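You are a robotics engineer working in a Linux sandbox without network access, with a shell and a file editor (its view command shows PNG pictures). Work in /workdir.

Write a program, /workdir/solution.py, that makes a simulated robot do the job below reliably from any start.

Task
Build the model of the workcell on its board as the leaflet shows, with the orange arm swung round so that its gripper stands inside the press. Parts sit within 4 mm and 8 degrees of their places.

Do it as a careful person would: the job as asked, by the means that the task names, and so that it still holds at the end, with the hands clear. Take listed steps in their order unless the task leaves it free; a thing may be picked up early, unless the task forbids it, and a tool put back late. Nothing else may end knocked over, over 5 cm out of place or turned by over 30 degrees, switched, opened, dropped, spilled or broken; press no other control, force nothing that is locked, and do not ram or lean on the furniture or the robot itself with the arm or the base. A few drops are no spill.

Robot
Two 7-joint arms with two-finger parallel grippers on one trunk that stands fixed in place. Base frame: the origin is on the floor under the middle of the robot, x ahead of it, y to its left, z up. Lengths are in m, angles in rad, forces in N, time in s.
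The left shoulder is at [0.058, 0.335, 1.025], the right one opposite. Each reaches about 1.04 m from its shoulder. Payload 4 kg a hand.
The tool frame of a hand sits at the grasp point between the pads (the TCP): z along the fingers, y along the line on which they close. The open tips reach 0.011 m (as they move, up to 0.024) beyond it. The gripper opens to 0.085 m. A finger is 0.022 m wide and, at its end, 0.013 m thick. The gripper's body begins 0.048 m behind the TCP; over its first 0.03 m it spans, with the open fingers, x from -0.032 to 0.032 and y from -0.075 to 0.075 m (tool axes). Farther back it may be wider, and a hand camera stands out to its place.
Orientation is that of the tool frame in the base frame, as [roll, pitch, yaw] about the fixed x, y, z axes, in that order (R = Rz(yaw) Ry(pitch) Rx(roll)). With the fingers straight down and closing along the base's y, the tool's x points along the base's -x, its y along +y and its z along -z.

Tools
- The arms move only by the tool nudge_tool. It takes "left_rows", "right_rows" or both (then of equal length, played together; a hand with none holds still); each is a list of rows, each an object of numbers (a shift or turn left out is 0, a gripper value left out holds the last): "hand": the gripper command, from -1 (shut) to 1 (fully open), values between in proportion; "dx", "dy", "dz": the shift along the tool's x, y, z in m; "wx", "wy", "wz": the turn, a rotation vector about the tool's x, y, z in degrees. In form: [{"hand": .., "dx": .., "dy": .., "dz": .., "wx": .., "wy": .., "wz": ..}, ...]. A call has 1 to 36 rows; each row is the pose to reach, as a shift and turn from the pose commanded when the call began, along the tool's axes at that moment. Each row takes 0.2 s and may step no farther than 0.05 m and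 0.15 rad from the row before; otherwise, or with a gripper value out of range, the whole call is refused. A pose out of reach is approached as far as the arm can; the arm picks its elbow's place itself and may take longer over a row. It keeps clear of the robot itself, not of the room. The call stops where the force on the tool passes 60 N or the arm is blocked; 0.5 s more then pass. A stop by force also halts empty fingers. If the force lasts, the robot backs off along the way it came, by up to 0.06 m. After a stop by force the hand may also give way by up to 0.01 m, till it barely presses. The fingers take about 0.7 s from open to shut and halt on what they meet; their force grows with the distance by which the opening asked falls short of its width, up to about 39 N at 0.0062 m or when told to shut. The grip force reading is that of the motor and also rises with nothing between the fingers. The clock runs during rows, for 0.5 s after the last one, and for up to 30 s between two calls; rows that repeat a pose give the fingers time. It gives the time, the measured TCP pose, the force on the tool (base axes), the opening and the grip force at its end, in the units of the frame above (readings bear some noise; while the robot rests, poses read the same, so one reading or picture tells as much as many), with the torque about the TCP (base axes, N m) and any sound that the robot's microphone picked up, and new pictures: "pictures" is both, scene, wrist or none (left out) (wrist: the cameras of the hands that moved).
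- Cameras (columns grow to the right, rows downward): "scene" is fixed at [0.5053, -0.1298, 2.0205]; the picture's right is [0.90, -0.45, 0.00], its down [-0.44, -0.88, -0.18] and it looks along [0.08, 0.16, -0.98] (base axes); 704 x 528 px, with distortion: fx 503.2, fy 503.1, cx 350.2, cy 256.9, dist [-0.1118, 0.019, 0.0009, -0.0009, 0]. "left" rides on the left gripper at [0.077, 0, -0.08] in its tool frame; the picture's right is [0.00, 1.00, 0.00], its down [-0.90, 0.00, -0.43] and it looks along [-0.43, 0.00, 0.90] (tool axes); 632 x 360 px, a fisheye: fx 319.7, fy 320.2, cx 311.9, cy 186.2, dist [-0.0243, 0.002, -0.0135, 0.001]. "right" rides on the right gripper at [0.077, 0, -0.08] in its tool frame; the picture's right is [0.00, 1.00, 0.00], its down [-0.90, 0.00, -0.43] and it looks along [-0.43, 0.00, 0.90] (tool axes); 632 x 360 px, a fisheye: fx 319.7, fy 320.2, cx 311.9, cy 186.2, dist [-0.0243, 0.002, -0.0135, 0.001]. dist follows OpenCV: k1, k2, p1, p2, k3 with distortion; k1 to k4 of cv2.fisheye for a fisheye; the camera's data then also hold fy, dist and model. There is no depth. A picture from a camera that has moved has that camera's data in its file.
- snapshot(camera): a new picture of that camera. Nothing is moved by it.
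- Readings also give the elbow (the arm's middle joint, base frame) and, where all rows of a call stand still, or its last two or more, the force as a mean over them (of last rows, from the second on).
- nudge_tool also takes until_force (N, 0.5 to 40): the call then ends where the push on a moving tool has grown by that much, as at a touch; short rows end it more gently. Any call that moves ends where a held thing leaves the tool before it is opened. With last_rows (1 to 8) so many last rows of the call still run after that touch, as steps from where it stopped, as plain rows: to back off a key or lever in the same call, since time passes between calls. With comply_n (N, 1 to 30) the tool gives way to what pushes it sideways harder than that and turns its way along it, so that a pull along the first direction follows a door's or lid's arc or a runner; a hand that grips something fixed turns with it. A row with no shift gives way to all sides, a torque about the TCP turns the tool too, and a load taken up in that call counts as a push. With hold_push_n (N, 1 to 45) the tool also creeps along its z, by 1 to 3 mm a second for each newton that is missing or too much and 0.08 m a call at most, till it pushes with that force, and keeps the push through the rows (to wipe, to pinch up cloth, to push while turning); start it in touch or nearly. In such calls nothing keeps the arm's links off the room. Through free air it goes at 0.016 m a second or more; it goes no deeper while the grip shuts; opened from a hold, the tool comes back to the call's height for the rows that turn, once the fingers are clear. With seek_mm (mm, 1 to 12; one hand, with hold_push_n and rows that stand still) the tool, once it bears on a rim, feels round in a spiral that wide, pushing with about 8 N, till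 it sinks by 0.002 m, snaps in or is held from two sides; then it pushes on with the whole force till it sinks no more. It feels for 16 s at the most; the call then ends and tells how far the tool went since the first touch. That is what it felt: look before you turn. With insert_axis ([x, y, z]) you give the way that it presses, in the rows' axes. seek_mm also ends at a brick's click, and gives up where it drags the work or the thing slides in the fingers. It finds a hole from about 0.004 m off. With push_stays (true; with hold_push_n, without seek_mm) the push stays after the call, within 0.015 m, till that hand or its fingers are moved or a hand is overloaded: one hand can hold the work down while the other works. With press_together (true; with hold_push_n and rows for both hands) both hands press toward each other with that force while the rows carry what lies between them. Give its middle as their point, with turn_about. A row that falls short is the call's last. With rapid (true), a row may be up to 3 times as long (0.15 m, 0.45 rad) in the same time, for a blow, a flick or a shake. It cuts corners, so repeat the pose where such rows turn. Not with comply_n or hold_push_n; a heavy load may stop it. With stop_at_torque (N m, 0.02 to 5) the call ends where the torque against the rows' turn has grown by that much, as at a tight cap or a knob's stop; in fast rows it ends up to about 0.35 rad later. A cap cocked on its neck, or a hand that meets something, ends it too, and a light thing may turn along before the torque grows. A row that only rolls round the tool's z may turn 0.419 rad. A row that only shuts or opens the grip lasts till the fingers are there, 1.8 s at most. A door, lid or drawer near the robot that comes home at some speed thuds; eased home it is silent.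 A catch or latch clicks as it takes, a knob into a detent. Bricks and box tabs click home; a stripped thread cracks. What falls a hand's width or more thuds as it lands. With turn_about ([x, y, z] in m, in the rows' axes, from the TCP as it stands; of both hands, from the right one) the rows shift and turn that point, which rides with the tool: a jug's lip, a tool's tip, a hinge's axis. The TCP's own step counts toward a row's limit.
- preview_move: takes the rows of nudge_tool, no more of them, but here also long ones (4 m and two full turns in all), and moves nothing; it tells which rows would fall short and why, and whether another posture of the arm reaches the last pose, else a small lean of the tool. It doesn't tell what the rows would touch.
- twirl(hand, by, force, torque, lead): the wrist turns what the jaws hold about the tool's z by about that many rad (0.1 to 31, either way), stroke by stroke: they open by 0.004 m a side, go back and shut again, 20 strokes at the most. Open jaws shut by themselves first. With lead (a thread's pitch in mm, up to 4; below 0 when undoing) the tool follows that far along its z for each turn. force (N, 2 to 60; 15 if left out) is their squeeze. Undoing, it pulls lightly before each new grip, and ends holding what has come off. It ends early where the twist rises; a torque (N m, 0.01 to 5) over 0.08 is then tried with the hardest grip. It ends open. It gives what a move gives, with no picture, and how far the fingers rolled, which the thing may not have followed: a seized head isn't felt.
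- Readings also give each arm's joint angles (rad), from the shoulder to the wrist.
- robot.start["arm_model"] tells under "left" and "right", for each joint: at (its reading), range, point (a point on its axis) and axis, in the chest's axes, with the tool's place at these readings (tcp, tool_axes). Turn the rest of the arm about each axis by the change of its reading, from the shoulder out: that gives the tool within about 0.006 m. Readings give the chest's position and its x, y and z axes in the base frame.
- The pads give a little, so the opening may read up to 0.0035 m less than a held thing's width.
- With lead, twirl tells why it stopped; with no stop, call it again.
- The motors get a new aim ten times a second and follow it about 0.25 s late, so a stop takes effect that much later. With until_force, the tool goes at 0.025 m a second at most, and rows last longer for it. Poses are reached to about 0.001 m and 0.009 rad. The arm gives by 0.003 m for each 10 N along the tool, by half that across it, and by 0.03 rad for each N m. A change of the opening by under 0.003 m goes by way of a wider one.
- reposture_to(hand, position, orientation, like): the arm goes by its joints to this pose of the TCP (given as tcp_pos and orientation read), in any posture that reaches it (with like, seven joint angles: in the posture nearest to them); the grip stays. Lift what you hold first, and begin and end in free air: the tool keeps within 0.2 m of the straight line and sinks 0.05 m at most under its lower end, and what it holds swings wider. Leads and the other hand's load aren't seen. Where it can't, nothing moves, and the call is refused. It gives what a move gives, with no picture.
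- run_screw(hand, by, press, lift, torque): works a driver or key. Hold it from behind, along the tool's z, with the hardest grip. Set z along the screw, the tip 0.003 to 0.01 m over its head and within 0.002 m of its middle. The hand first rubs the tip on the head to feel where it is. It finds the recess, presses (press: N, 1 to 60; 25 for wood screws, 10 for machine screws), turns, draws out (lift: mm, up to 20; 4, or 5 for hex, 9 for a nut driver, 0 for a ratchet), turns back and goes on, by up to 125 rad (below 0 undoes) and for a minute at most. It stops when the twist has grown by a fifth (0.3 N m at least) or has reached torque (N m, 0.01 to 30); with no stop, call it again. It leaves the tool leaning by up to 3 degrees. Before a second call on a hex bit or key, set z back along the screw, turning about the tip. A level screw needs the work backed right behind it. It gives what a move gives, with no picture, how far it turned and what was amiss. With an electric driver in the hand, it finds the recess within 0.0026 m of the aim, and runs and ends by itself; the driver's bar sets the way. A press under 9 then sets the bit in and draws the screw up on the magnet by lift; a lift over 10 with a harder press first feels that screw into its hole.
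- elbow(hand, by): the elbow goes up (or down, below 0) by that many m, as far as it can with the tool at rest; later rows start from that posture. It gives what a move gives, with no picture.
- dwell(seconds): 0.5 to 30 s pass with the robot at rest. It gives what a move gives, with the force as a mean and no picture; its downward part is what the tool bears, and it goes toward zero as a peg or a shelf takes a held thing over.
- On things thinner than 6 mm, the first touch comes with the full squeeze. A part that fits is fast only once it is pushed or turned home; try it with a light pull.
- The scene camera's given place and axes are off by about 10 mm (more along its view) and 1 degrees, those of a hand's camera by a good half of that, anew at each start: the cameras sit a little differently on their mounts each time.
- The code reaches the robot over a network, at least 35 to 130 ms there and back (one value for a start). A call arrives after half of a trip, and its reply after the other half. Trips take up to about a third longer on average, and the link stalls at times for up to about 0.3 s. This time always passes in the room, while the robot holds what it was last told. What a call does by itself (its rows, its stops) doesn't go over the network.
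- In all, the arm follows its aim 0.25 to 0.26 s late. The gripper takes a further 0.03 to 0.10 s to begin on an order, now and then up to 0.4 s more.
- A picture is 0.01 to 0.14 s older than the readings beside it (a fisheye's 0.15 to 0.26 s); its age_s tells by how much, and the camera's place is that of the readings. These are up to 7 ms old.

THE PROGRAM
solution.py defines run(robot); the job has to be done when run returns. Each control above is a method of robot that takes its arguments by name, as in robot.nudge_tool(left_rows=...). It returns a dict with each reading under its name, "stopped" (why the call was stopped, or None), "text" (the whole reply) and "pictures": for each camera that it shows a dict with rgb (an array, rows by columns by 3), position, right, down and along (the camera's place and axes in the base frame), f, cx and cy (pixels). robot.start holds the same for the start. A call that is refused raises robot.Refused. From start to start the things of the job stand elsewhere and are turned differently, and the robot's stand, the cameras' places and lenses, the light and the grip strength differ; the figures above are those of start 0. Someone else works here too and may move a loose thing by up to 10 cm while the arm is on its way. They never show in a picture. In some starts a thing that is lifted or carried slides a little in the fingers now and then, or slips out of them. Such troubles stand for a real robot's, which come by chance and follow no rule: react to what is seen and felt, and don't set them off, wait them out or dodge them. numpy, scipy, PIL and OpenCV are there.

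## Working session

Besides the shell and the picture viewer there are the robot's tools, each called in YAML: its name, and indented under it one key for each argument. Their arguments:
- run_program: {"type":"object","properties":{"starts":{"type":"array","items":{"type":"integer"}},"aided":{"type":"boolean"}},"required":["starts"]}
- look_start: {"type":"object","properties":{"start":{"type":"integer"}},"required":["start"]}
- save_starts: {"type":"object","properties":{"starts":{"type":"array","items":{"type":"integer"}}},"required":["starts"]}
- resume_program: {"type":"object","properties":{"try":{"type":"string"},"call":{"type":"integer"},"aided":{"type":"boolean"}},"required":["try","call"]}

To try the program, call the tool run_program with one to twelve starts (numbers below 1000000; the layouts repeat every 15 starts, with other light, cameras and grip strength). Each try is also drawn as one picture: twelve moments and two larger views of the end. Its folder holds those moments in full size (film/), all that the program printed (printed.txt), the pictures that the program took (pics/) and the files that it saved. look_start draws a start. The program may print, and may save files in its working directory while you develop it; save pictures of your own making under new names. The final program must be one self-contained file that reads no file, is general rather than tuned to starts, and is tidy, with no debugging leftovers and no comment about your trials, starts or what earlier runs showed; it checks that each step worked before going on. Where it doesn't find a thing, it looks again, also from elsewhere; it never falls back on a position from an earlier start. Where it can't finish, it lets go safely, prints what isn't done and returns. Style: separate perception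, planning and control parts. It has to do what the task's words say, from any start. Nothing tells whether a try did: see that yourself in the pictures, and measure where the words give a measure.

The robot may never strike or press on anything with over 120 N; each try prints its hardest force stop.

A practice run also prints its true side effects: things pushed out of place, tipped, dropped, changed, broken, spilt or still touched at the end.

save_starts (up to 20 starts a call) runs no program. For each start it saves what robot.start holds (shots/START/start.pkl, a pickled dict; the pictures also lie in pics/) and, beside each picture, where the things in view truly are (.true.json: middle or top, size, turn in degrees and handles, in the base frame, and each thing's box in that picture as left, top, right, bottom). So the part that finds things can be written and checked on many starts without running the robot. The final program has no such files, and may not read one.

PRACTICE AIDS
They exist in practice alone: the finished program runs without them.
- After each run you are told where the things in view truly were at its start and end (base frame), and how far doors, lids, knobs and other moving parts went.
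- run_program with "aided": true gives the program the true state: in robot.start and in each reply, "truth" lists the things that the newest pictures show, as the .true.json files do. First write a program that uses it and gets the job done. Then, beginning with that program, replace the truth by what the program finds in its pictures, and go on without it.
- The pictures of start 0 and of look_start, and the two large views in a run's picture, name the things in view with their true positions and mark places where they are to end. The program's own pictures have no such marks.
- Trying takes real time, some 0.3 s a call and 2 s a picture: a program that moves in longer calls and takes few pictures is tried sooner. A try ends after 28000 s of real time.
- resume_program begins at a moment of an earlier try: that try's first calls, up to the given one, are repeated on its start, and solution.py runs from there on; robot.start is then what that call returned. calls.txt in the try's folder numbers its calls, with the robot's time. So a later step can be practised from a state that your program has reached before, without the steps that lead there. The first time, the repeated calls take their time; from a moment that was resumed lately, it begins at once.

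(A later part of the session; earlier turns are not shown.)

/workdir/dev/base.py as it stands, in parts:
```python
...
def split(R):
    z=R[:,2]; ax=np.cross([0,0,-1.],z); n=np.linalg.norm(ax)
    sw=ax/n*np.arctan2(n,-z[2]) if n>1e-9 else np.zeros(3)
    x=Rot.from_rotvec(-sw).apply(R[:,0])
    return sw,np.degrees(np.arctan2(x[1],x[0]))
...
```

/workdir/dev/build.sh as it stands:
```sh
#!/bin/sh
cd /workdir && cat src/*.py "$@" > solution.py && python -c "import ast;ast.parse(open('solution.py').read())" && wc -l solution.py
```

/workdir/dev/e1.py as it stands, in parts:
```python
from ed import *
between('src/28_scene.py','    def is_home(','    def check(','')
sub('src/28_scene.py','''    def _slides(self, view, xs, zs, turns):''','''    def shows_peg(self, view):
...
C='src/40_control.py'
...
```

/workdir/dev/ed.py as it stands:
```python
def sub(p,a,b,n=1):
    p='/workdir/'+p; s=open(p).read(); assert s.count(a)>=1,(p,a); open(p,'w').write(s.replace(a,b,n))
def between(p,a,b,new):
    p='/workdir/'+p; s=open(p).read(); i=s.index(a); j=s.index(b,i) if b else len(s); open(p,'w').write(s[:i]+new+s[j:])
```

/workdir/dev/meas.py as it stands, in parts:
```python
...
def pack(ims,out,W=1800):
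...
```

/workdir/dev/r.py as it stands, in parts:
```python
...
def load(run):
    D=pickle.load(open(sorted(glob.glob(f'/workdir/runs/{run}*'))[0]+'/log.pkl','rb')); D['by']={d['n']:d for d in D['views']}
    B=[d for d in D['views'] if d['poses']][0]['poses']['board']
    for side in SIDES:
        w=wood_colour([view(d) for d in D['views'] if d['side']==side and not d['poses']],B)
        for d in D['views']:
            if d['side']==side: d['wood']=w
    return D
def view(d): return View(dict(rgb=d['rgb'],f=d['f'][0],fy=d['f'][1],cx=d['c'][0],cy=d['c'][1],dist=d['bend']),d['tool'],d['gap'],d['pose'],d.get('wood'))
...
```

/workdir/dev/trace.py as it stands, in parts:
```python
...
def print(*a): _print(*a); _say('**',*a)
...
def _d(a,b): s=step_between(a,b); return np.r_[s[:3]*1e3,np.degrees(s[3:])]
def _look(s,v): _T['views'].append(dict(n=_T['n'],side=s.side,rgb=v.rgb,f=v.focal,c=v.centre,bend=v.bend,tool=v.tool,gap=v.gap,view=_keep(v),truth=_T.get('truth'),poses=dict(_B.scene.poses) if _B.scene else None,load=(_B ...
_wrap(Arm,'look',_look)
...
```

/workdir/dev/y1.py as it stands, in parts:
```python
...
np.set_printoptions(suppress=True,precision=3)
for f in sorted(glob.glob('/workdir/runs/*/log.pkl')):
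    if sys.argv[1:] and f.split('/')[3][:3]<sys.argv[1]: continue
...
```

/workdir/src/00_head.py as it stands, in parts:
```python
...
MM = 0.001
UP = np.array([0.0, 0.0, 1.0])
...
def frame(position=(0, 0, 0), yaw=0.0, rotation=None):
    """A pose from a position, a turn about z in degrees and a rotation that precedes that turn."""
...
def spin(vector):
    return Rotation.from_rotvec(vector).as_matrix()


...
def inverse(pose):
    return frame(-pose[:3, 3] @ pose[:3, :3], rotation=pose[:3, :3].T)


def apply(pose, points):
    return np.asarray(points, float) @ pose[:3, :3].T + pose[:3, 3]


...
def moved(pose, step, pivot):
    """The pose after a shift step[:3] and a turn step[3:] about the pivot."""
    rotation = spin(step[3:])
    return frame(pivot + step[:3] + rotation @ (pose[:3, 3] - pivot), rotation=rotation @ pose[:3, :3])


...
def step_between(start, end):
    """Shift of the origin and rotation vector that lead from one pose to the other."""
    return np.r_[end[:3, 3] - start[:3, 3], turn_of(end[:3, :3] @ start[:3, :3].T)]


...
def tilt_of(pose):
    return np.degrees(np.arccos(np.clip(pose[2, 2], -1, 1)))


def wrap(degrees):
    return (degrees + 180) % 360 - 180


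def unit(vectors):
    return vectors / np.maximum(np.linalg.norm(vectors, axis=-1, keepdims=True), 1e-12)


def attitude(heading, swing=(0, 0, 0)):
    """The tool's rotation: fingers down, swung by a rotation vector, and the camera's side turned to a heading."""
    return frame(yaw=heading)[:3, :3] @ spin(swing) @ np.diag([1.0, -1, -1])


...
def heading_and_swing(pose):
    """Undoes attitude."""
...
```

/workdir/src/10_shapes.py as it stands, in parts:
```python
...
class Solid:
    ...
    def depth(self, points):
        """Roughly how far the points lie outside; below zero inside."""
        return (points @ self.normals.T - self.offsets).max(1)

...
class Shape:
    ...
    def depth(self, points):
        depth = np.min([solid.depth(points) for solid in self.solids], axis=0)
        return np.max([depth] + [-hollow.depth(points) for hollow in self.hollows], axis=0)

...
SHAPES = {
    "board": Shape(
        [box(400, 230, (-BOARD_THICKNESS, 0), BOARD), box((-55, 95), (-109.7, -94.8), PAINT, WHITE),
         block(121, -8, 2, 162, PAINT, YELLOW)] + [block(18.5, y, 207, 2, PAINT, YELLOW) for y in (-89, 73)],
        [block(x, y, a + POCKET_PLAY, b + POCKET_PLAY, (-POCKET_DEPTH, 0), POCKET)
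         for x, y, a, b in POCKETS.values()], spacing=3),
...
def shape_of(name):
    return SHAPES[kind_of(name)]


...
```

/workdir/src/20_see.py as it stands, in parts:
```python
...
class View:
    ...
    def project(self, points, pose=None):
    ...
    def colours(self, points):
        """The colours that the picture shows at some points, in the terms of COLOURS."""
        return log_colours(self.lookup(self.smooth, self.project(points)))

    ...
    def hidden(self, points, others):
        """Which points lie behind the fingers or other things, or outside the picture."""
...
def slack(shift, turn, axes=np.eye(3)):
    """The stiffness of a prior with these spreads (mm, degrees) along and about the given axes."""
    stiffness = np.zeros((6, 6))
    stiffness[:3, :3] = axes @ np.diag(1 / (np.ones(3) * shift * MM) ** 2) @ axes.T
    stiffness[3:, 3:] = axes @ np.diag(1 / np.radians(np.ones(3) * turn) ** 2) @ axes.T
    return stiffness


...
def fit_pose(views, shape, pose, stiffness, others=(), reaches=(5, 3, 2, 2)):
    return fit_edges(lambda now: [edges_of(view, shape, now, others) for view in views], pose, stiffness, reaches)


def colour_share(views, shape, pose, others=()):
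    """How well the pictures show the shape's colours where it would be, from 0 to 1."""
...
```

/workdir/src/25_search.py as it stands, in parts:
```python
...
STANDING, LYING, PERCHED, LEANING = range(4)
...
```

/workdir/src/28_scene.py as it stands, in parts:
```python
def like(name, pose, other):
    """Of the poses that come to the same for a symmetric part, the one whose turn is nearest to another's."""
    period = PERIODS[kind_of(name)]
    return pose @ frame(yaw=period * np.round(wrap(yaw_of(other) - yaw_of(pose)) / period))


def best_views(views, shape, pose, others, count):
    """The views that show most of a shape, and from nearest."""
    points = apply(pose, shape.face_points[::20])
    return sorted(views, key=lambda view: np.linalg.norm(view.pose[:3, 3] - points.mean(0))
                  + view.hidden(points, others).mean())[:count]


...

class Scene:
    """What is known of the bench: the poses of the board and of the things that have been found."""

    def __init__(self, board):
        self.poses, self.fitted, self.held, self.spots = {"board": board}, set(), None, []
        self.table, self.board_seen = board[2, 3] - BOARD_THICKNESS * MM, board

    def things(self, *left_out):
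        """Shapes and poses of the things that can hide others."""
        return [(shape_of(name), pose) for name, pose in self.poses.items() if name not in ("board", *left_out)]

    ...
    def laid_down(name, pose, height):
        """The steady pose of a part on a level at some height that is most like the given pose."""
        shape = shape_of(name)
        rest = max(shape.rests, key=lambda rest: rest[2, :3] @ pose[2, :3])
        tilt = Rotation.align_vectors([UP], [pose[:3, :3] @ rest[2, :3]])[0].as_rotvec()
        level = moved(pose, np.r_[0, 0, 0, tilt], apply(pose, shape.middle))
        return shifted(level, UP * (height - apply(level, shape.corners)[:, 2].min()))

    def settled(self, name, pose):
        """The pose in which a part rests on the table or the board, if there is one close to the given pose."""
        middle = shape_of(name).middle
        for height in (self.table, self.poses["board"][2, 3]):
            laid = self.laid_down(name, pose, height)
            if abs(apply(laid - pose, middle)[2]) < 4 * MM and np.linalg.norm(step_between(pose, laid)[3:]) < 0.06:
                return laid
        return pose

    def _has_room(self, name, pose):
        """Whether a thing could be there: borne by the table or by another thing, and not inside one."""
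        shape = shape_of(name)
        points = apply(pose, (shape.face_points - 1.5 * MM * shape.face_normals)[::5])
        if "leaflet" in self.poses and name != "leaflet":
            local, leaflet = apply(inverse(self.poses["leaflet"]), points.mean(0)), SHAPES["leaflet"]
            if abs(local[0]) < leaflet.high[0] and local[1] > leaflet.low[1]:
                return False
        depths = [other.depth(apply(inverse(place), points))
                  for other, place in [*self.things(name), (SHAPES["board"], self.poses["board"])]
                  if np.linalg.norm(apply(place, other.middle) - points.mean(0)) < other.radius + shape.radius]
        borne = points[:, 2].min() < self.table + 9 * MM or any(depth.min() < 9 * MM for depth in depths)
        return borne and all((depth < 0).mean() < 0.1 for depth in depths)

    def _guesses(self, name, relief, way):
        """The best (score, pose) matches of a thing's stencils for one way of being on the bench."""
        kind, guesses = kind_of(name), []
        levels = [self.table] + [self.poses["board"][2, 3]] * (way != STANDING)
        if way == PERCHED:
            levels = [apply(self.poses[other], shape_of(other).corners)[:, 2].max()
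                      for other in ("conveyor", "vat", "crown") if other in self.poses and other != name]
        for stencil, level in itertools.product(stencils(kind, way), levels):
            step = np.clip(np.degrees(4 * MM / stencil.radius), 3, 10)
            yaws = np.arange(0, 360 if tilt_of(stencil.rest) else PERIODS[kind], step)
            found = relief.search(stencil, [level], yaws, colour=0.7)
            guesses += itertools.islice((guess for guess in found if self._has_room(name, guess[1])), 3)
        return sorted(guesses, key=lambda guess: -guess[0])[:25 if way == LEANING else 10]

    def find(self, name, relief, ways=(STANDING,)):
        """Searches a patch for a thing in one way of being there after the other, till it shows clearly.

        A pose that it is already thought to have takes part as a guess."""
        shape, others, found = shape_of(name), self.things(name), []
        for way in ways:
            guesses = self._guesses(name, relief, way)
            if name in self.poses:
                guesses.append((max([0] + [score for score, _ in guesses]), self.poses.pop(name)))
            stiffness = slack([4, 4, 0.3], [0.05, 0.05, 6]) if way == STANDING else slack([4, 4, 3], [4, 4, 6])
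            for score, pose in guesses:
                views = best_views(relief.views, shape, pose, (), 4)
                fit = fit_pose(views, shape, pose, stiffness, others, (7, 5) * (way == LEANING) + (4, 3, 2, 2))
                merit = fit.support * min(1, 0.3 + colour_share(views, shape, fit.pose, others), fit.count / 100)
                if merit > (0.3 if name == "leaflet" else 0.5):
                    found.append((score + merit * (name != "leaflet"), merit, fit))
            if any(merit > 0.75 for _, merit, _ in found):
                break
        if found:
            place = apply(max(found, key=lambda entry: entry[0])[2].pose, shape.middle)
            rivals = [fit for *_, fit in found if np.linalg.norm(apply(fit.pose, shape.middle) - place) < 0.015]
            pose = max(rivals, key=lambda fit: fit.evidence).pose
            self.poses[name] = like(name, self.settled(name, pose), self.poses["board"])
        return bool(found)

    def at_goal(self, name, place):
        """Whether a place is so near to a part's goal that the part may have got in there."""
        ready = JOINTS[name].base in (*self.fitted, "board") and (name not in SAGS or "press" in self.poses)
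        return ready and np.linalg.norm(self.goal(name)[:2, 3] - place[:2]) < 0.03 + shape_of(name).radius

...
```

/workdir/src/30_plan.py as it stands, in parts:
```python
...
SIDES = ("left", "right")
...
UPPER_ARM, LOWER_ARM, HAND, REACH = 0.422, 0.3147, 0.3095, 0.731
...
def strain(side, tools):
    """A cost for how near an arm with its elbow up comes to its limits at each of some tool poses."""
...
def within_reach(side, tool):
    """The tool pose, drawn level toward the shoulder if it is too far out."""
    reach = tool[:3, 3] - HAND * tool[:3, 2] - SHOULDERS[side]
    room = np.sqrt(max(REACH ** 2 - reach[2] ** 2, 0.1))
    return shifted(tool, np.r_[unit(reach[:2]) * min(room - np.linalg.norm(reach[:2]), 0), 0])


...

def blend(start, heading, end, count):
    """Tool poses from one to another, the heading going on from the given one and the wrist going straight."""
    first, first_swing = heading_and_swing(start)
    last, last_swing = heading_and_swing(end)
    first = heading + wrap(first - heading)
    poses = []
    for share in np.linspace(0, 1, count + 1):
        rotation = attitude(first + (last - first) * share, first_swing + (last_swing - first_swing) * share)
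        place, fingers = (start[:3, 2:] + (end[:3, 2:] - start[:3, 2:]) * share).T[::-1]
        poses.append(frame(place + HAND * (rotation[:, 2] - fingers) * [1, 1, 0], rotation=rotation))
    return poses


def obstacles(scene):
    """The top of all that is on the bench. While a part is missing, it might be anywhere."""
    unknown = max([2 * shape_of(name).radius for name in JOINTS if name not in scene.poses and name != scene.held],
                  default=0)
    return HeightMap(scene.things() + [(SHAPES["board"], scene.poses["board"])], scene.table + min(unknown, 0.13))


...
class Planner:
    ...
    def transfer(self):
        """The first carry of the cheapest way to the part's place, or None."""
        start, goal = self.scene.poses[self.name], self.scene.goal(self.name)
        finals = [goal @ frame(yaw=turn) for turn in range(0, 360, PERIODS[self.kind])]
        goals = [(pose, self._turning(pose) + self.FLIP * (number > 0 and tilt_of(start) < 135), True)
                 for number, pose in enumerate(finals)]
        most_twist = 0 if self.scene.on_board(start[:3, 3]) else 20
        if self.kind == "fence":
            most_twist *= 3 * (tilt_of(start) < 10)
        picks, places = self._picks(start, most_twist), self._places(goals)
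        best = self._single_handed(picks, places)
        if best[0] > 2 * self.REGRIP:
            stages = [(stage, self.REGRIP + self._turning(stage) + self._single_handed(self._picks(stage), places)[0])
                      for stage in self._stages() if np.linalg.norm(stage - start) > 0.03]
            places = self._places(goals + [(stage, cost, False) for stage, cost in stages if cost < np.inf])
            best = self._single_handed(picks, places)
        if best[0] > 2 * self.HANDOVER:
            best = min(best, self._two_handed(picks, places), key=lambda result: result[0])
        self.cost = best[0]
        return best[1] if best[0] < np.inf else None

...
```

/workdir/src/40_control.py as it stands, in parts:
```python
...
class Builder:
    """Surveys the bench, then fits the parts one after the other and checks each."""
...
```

View /workdir/v/a.png

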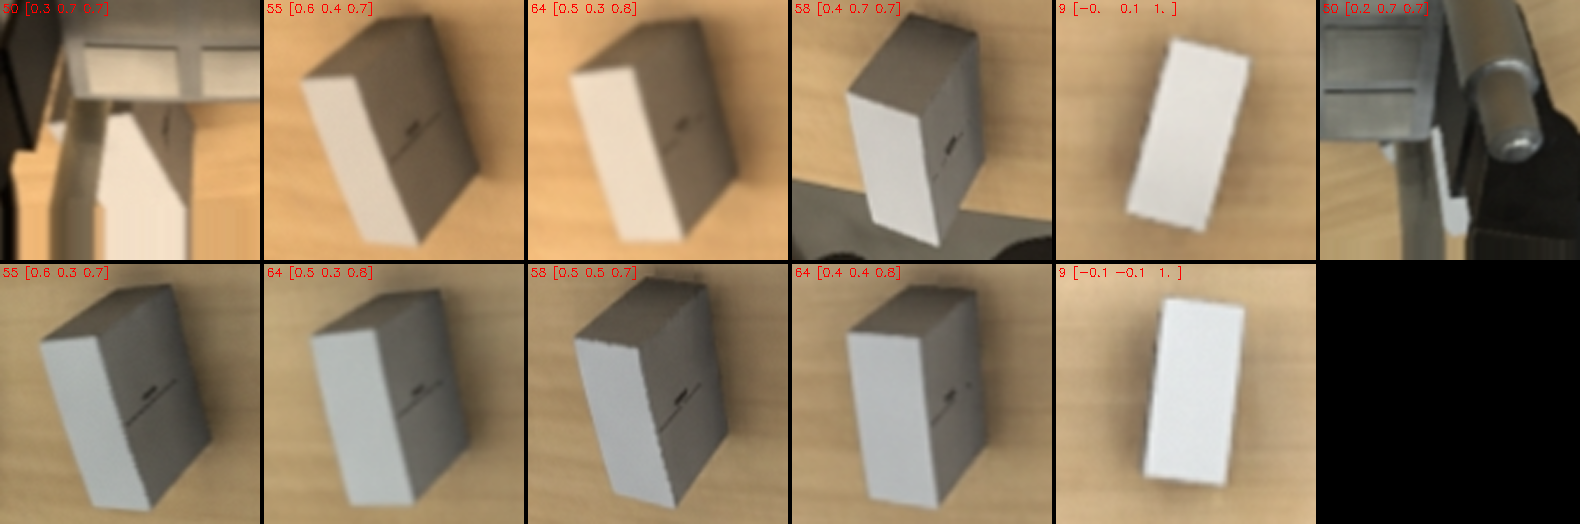

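```bash
cd /workdir/dev; cat > z3.py <<'E'
from r import *
name=sys.argv[1]; ax=int(sys.argv[2]); ims=[]; sh=shape_of(name); C={1:[],-1:[]}
for f in sorted(glob.glob('/workdir/runs/*/log.pkl'))[6:]:
    run=f.split('/')[3]
    try: D=load(run)
    except Exception as e: continue
    P0=[x for x in D['views'] if x['poses']][0]['poses']
    for d in D['views']:
        P=(d['poses'] or P0).get(name); 
        if P is None and not (d['load'] and d['load'][0]==name): continue
        v=view(d)
        if P is None: P=v.pose@d['load'][1]
        m=apply(P,sh.middle); e=apply(inverse(P),v.pose[:3,3])-sh.middle; dist=np.linalg.norm(e); s=int(np.sign(e[ax]))
        o=[i for i in range(3) if i!=ax]
        g=np.zeros((240,240,3)); L=max((sh.high-sh.low)[o])*0.55
        g[...,ax]=(sh.high if s>0 else sh.low)[ax]; g[...,o[0]]=sh.middle[o[0]]+np.linspace(-L,L,240)[None]; g[...,o[1]]=sh.middle[o[1]]+np.linspace(L,-L,240)[:,None]
        W=apply(P,g); others=[(shape_of(n),p) for n,p in (d['poses'] or P0).items() if n not in (name,'board')]
        if d['load'] and d['load'][0]!=name: others.append((shape_of(d['load'][0]),v.pose@d['load'][1]))
        if v.hidden(W[60:180:20,40:200:20].reshape(-1,3),others).mean()>0.1: continue
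        px=v.project(W).astype(np.float32); im=cv2.remap(v.rgb,px,None,cv2.INTER_CUBIC)
        cv2.putText(im,f'{run[:3]}{run[9:]} {d["n"]} {s} {dist:.2f} {abs(e[ax])/dist:.1f}',(2,12),0,0.4,(255,0,0)); C[s].append((-abs(e[ax])/dist**2,im))
for s in C: ims+=[im for _,im in sorted(C[s],key=lambda x:x[0])[:7]]
pack(ims,W=1710)
E
python z3.py cabinet 0
```

```text
(no output)
```

View /workdir/v/a.png

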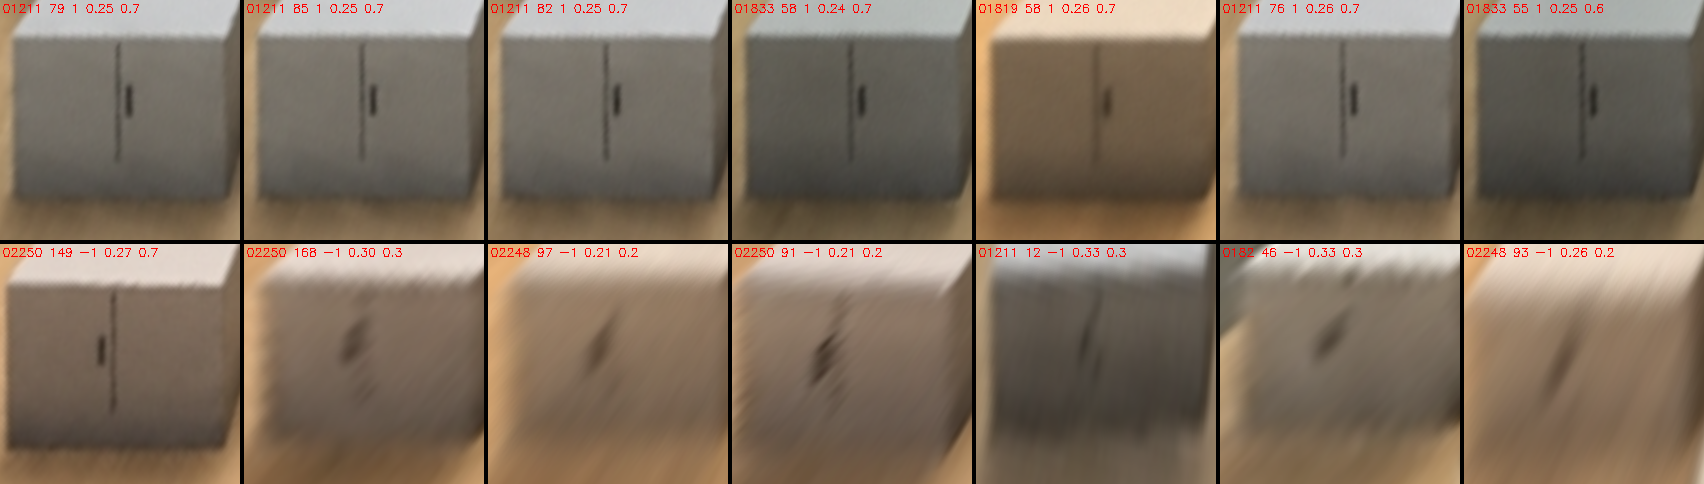

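```bash
cd /workdir/dev; sed -i 's/\[:7\]\]/[:3]]/; s/pack(ims,W=1710)/pack(ims,out=f"\/workdir\/v\/{name}{ax}.png",W=1710)/' z3.py; (for a in "vat 0" "vat 1" "press 0" "press 1"; do python z3.py $a; done) & (for a in "crown 0" "conveyor 2" "fence 1" "vat 2"; do python z3.py "${a% *}" ${a#* } 2>&1 | tail -1; done); wait; python - <<'E'
from lib import *
ims=[np.array(Image.open(f'/workdir/v/{n}.png')) for n in ('vat0','vat1','press0','press1','crown0','conveyor2','vat2')]
pack([cv2.resize(i,None,fx=.8,fy=.8) for i in ims],W=1800)
E
```

```text
ValueError: max() iterable argument is empty
```

View /workdir/v/a.png

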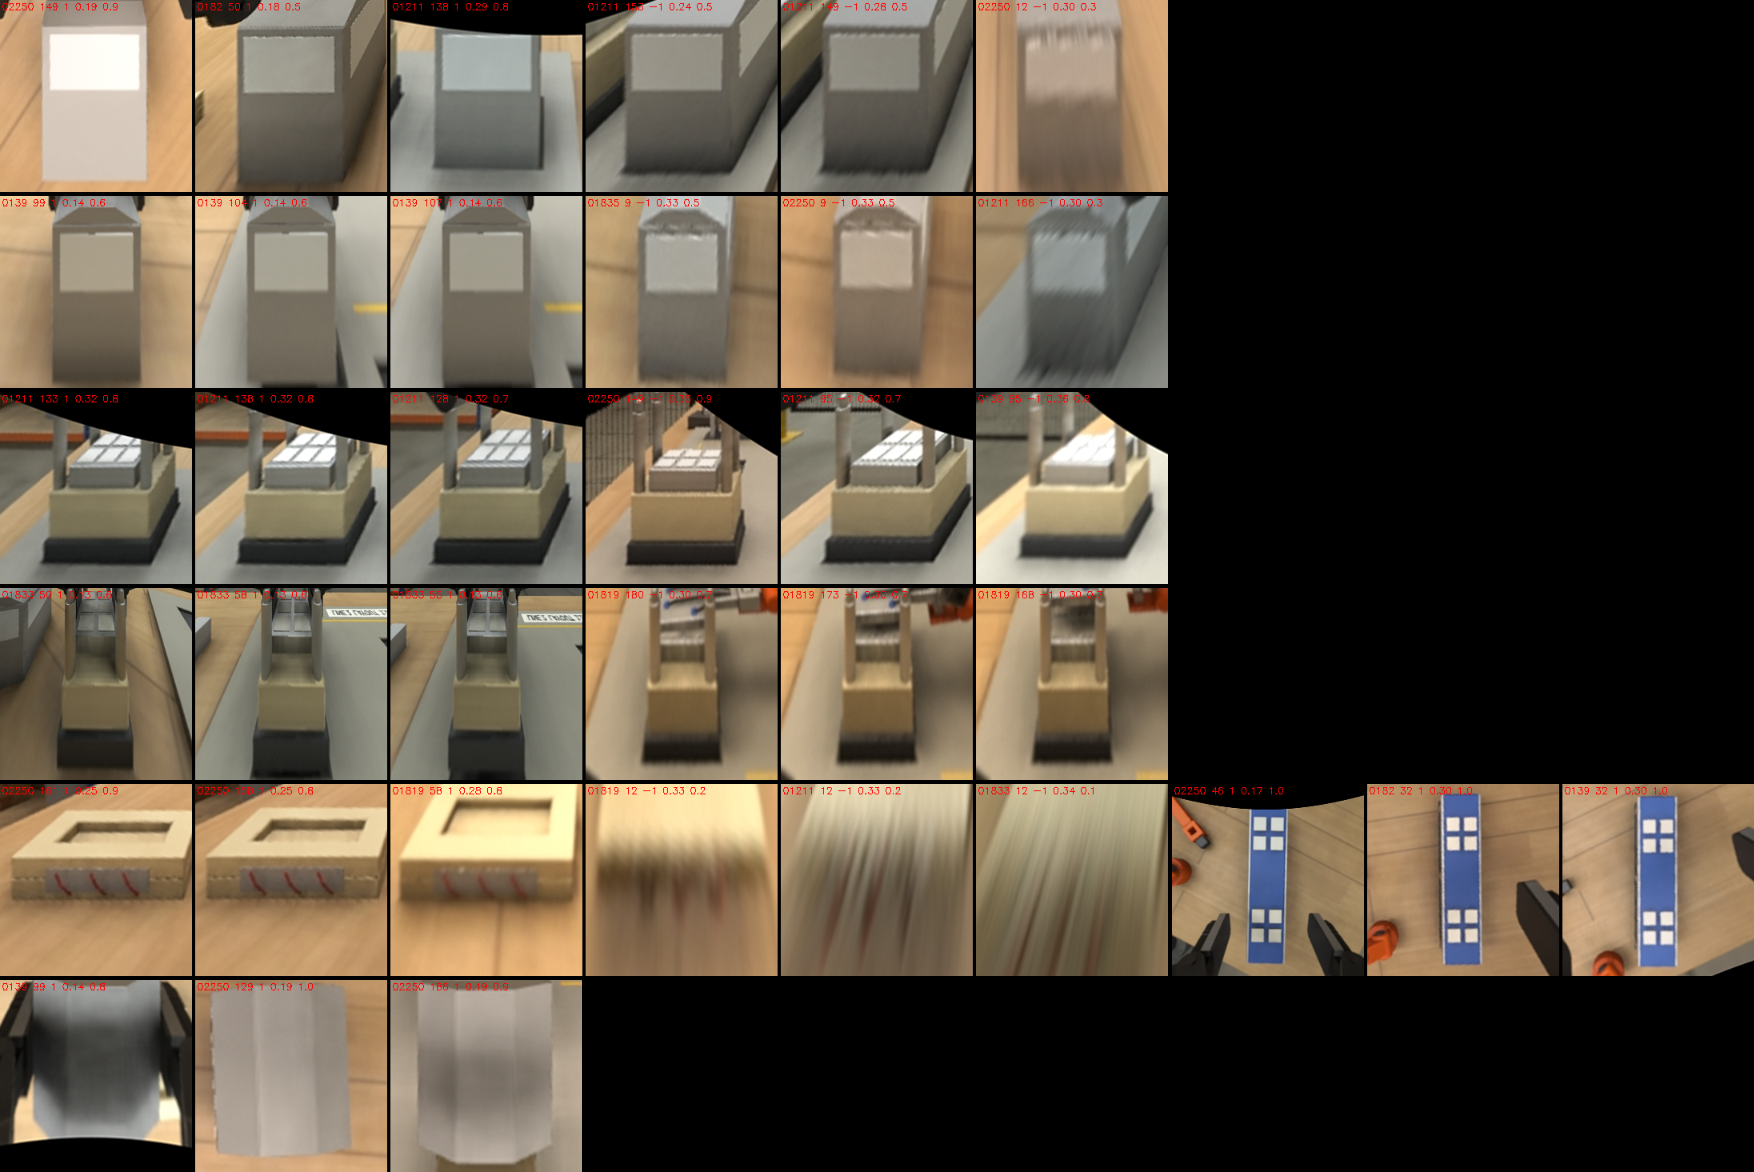

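```bash
cd /workdir/dev; cat > z4.py <<'E'
from r import *
def blend2(start, heading, end, count):
    first, first_swing = heading_and_swing(start)
    last, last_swing = heading_and_swing(end)
    a,b=frame(yaw=first)[:3,:3]@first_swing, frame(yaw=last)[:3,:3]@last_swing
    first = heading + wrap(first - heading)
    poses = []
    for share in np.linspace(0, 1, count + 1):
        rotation = spin(a+(b-a)*share)@attitude(first + (last - first) * share)
        place, fingers = (start[:3, 2:] + (end[:3, 2:] - start[:3, 2:]) * share).T[::-1]
        poses.append(frame(place + HAND * (rotation[:, 2] - fingers) * [1, 1, 0], rotation=rotation))
    return poses
rng=np.random.default_rng(0)
def rnd(side):
    while True:
        T=frame((rng.uniform(.57,.88),rng.uniform(-.15,.5)*(1 if side=='left' else -1),rng.uniform(.85,.95)),rotation=attitude(rng.uniform(-130,130),np.r_[rng.uniform(-1.3,1.3,2)*[rng.choice([0,0,1]),1],0]))
        if strain(side,T)<3.5: return T
R=[]
for k in range(600):
    side=SIDES[k%2]; a,b=rnd(side),rnd(side); h=heading_and_swing(a)[0]; r=[]
    for f in (blend,blend2):
        P=np.array([within_reach(side,p) for p in f(a,h,b,20)]); s=strain(side,P)
        r+=[s.max()-max(s[0],s[-1]), min(a[0,3],b[0,3])-P[:,0,3].min(), P[:,0,3].max()-max(a[0,3],b[0,3])]
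    R.append(r)
R=np.array(R)
print('inf share',np.isinf(R[:,0]).mean(),np.isinf(R[:,3]).mean(),'both',(np.isinf(R[:,0])&np.isinf(R[:,3])).mean())
for c in (1,4,2,5): print(c,np.percentile(R[:,c],[50,80,90,97,100])*1e3)
E
python z4.py
```

```text
inf share 0.08 0.041666666666666664 both 0.03
1 [  0.    26.    67.12 133.58 271.73]
4 [ 0.    0.    0.    0.   15.52]
2 [  0.    26.16  62.61 111.42 220.99]
5 [ 0.    0.    0.02  5.81 28.27]
```

```bash
cd /workdir/dev; sed -i 's/for f in (blend,blend2)/for f in (blend3,blend2)/; s/^rng=np.random/def blend3(a,h,b,n):\n    return [frame(a[:3,3]+(b-a)[:3,3]*s,rotation=p[:3,:3]) for s,p in zip(np.linspace(0,1,n+1),blend2(a,h,b,n))]\nrng=np.random/' z4.py; python z4.py; grep -n "heading_and_swing\|attitude(" ../src/*.py
```

```text
inf share 0.045 0.041666666666666664 both 0.041666666666666664
1 [0. 0. 0. 0. 0.]
4 [ 0.    0.    0.    0.   15.52]
2 [0. 0. 0. 0. 0.]
5 [ 0.    0.    0.02  5.81 28.27]
../src/00_head.py:89:def attitude(heading, swing=(0, 0, 0)):
../src/00_head.py:96:    return attitude(heading, (0, -np.radians(lean), 0))
../src/00_head.py:99:def heading_and_swing(pose):
../src/30_plan.py:237:    first, first_swing = heading_and_swing(start)
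../src/30_plan.py:238:    last, last_swing = heading_and_swing(end)
../src/30_plan.py:242:        rotation = attitude(first + (last - first) * share, first_swing + (last_swing - first_swing) * share)
../src/30_plan.py:257:    turn = abs(heading_and_swing(end)[0] - heading) + np.degrees(np.linalg.norm(start[:3, 2] - end[:3, 2]))
../src/40_control.py:20:        self.rest, self.parked, self.wood = frame((0.42, self.sign * 0.45, 1.1), rotation=attitude(0)), False, None
../src/40_control.py:28:        self.heading = roll + wrap(heading_and_swing(self.tool)[0] - roll)
```

```bash
cd /workdir/dev; PYTHONPATH=. python - <<'E'
from ed import *
between('src/00_head.py','def attitude(',None,'''def attitude(heading, swing=(0, 0, 0)):
    """The tool's rotation: fingers down, the camera's side turned to a heading, then swung by a rotation vector."""
    return spin(swing) @ frame(yaw=heading)[:3, :3] @ np.diag([1.0, -1, -1])


def leaning(heading, lean):
    """The attitude with the fingers leaned toward the camera's side."""
    return attitude(heading, -np.radians(lean) * frame(yaw=heading)[:3, 1])


def heading_and_swing(pose):
    """Undoes attitude."""
    axis = np.cross(-UP, pose[:3, 2])
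    swing = unit(axis) * np.arctan2(np.linalg.norm(axis), -pose[2, 2])
    side = spin(-swing) @ pose[:3, 0]
    return np.degrees(np.arctan2(side[1], side[0])), swing
''')
between('src/30_plan.py','def blend(','def obstacles(','''def blend(start, heading, end, count):
    """Tool poses on the line from one to another, the heading going on from the given one."""
    first, first_swing = heading_and_swing(start)
    last, last_swing = heading_and_swing(end)
    ends = [np.r_[start[:3, 3], heading + wrap(first - heading), first_swing], np.r_[end[:3, 3], last, last_swing]]
    return [frame(row[:3], rotation=attitude(row[3], row[4:])) for row in np.linspace(*ends, count + 1)]


''')
sub('src/30_plan.py','tilt_of(start) < 135','tilt_of(start) < 10')
sub('src/28_scene.py','''class Scene:
''','''def door_height(view, pose, others):
    """How much more the cabinet's door seam and handle show in its upper half than in its lower half."""
    shape = SHAPES["cabinet"]
    eye = apply(inverse(pose), view.pose[:3, 3]) - shape.middle
    zs, ys = np.mgrid[-17:17.1, -8:8.1:0.5] * MM
    points = apply(pose, shape.middle + np.dstack([np.full_like(ys, np.sign(eye[0]) * shape.high[0]), ys, zs]))
    if abs(unit(eye)[0]) < 0.35 or view.hidden(points[::4, ::8].reshape(-1, 3), others).any():
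        return 0.0
    return (view.colours(points)[..., 0].std(1) * np.sign(zs[:, 0])).mean()


class Scene:
''')
E
cat > z5.py <<'E'
from r import *
print(np.allclose(leaning(30,40),frame(yaw=30)[:3,:3]@spin((0,-np.radians(40),0))@np.diag([1.,-1,-1])))
for f in sorted(glob.glob('/workdir/runs/*/log.pkl'))[6:]:
    run=f.split('/')[3]
    try: D=load(run)
    except Exception as e: continue
    P0=[x for x in D['views'] if x['poses']][0]['poses']; r=[]
    for d in D['views']:
        P=(d['poses'] or P0).get('cabinet')
        if P is None: continue
        v=view(d); others=[(shape_of(n),p) for n,p in (d['poses'] or P0).items() if n not in ('cabinet','board')]
        if d['load']: others.append((shape_of(d['load'][0]),v.pose@d['load'][1]))
        h=door_height(v,P,others); e=apply(inverse(P),v.pose[:3,3])
        if h: r.append(f'{h*1e3:.0f}({np.linalg.norm(e):.2f},{abs(unit(e)[0]):.1f})')
    print(run,*r[:12])
E
python z5.py
```

```text
True
012_start11 18(0.43,0.5) 14(0.53,0.7) 23(0.27,0.6) 25(0.26,0.7) 25(0.26,0.6) 28(0.26,0.7) 19(0.30,0.5) 23(0.33,0.5) 12(0.44,0.7) 13(0.44,0.7) 13(0.44,0.7) 14(0.44,0.7)
013_start9 9(0.44,0.5) 10(0.53,0.7) 21(0.29,0.6) 17(0.29,0.7) 12(0.29,0.7) 16(0.29,0.7) 17(0.32,0.6)
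018_start19 15(0.53,0.7) 11(0.56,0.9) 20(0.28,0.6) 17(0.27,0.7) 15(0.32,0.5) 5(0.60,0.8) 15(0.51,0.7)
018_start2 12(0.52,0.6) 9(0.55,0.8) 16(0.41,0.6) 10(0.59,0.8) 9(0.51,0.6)
018_start33 12(0.42,0.5) 8(0.51,0.7) 23(0.26,0.6) 23(0.25,0.6) 17(0.30,0.5) 4(0.59,0.8) 13(0.50,0.7) 13(0.43,0.5)
018_start35 12(0.51,0.7) 13(0.54,0.8) 21(0.26,0.5) 30(0.25,0.5) 28(0.30,0.4) 13(0.49,0.6)
022_start48 11(0.43,0.5) 15(0.51,0.7) 18(0.55,0.9)
022_start50 13(0.50,0.7) 8(0.54,0.8) 21(0.28,0.5) 30(0.27,0.5) 21(0.30,0.4) 18(0.28,0.7)
```

```bash
cd /workdir/dev; PYTHONPATH=. python - <<'E'
from ed import *
between('src/28_scene.py','def door_height(','class Scene:','''def right_way_up(views, pose, others):
    """Tells the cabinet's top from its bottom by the seams and handles of its doors, which lie toward the top."""
    shape, height = SHAPES["cabinet"], 0.003 * pose[2, 2]
    zs, ys = np.mgrid[-17:17.1, -8:8.1:0.5] * MM
    for view in views:
        facing = unit(apply(inverse(pose), view.pose[:3, 3]) - shape.middle)[0]
        points = apply(pose, shape.middle + np.dstack([np.full_like(ys, np.sign(facing) * shape.high[0]), ys, zs]))
        if abs(facing) > 0.35 and not view.hidden(points[::4, ::8].reshape(-1, 3), others).any():
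            height += (view.colours(points)[..., 0].std(1) * np.sign(zs[:, 0])).mean()
    return pose if height >= 0 else pose @ moved(np.eye(4), np.r_[0, 0, 0, np.pi, 0, 0], shape.middle)


''')
sub('src/28_scene.py','''        middle = shape_of(name).middle
        for height in (self.table, self.poses["board"][2, 3]):
            laid = self.laid_down(name, pose, height)
            if abs(apply(laid - pose, middle)[2]) < 4 * MM and np.linalg.norm(step_between(pose, laid)[3:]) < 0.06:
                return laid
''','''        shape = shape_of(name)
        for height in (self.table, self.poses["board"][2, 3]):
            laid = self.laid_down(name, pose, height)
            drop, tilt = apply(laid - pose, shape.middle)[2], np.linalg.norm(step_between(pose, laid)[3:])
            if abs(drop) < 4 * MM and tilt < 0.05 + 1.3 * MM / shape.radius:
                return laid
''')
between('src/28_scene.py','    def _has_room(','    def _guesses(','''    def _has_room(self, name, pose, give=0.0):
        """Whether a thing could be there: borne by the table or by another thing, and not sunk into one."""
        shape = shape_of(name)
        points = apply(pose, (shape.face_points - 1.5 * MM * shape.face_normals)[::5])
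        if "leaflet" in self.poses and name != "leaflet":
            local, leaflet = apply(inverse(self.poses["leaflet"]), points.mean(0)), SHAPES["leaflet"]
            if abs(local[0]) < leaflet.high[0] and local[1] > leaflet.low[1]:
                return False
        depths = np.min([points[:, 2] - self.table] + [
            other.depth(apply(inverse(place), points))
            for other, place in [*self.things(name), (SHAPES["board"], self.poses["board"])]
            if np.linalg.norm(apply(place, other.middle) - points.mean(0)) < other.radius + shape.radius], axis=0)
        return depths.min() < 9 * MM + give and (depths < -give).mean() < 0.1

''')
between('src/28_scene.py','    def find(','    def at_goal(','''    def find(self, name, relief, ways=(STANDING,)):
        """Searches a patch for a thing in one way of being there after the other, till it shows clearly.

        If it has been sighted already, that pose takes part as a guess and all the ways are tried."""
        shape, others, sighted, found = shape_of(name), self.things(name), self.poses.pop(name, None), []
        for way in ways:
            guesses = self._guesses(name, relief, way)
            if sighted is not None and way == ways[0]:
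                guesses.append((max([0] + [score for score, _ in guesses]), sighted))
            stiffness = slack([4, 4, 0.3], [0.05, 0.05, 6]) if way == STANDING else slack([4, 4, 3], [4, 4, 6])
            for score, pose in guesses:
                views = best_views(relief.views, shape, pose, (), 4)
                fit = fit_pose(views, shape, pose, stiffness, others, (7, 5) * (way == LEANING) + (4, 3, 2, 2))
                merit = fit.support * min(1, 0.3 + colour_share(views, shape, fit.pose, others), fit.count / 100)
                fit.pose = self.settled(name, fit.pose)
                if merit > (0.3 if name == "leaflet" else 0.5) and self._has_room(name, fit.pose, 1.5 * MM):
                    found.append((score + merit * (name != "leaflet"), merit, fit))
            if sighted is None and any(merit > 0.75 for _, merit, _ in found):
                break
        if found:
            place = apply(max(found, key=lambda entry: entry[0])[2].pose, shape.middle)
            rivals = [fit for *_, fit in found if np.linalg.norm(apply(fit.pose, shape.middle) - place) < 0.02]
            pose = max(rivals, key=lambda fit: fit.evidence).pose
            if name == "cabinet":
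                pose = right_way_up(relief.views, pose, others)
            self.poses[name] = like(name, pose, self.poses["board"])
        return bool(found)

''')
E
cat y2.py; python y2.py 010_start4 010_start5 018_start19 022_start50
```

```text
from b1 import *
print({k:len(SHAPES[k].rests) for k in PERIODS if k!='leaflet'})
for run in sys.argv[1:]:
    D=load(run); ds=[d for d in D['views'] if not d['poses']]; ref=[d for d in D['views'] if d['poses']][0]['poses']
    s=Scene(ref['board']); t=time.time(); miss=s.find_all([view(d) for d in ds])
    print(run,miss,f'{time.time()-t:.0f}s',[(n,np.linalg.norm(s.poses[n]-ref[n]).round(3)) for n in s.poses if n in ref and np.linalg.norm(s.poses[n]-ref[n])>0.03])
{'conveyor': 6, 'vat': 5, 'press': 6, 'fence': 3, 'pedestal': 9, 'arm': 5, 'forearm': 4, 'gripper': 4, 'crown': 6, 'cabinet': 6}Traceback (most recent call last):
  File "/workdir/dev/y2.py", line 4, in <module>
    D=load(run); ds=[d for d in D['views'] if not d['poses']]; ref=[d for d in D['views'] if d['poses']][0]['poses']
  File "/workdir/dev/r.py", line 3, in load
    D=pickle.load(open(sorted(glob.glob(f'/workdir/runs/{run}*'))[0]+'/log.pkl','rb')); D['by']={d['n']:d for d in D['views']}
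                                                                                                                   ~^^^^^^^^^
KeyError: 'views'
```

```bash
cd /workdir/dev; (python y2.py 012_start11 013_start9 018_start19 018_start2 | tail -4) & python y2.py 018_start33 018_start35 022_start48 022_start50 | tail -4; wait; cat > cab.py <<'E'
_und=Builder.undone
Builder.undone=lambda s:[n for n in _und(s) if n in ('press','crown','cabinet')]
MESS={'cabinet':(55,125)}; Builder.ATTEMPTS=10
E
cd ..; dev/build.sh dev/trace.py dev/mess.py dev/cab.py
```

```text
012_start11 [] 56s []
013_start9 [] 52s []
018_start19 [] 53s []
018_start2 [] 58s []
018_start33 [] 55s []
018_start35 [] 53s []
022_start48 [] 55s []
022_start50 [] 59s []
2274 solution.py
```

```bash
cd /workdir/dev; PYTHONPATH=. python - <<'E'
from ed import *
sub('dev/trace.py',"rgb=v.rgb,","rgb=cv2.imencode('.jpg',v.rgb[...,::-1],[cv2.IMWRITE_JPEG_QUALITY,98,cv2.IMWRITE_JPEG_SAMPLING_FACTOR,cv2.IMWRITE_JPEG_SAMPLING_FACTOR_444])[1],")
sub('dev/r.py',"    B=[d for","    for d in D['views']:\n        if d['rgb'].ndim<3: d['rgb']=cv2.imdecode(d['rgb'],1)[...,::-1].copy()\n    B=[d for")
E
python -c "
import cv2,numpy as np
print(len(cv2.imencode('.jpg',np.zeros((36,63,3),np.uint8)[...,::-1],[cv2.IMWRITE_JPEG_QUALITY,98,cv2.IMWRITE_JPEG_SAMPLING_FACTOR,cv2.IMWRITE_JPEG_SAMPLING_FACTOR_444])[1]))"; cd ..; dev/build.sh dev/trace.py dev/mess.py dev/cab.py
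```

```text
699
2274 solution.py
```

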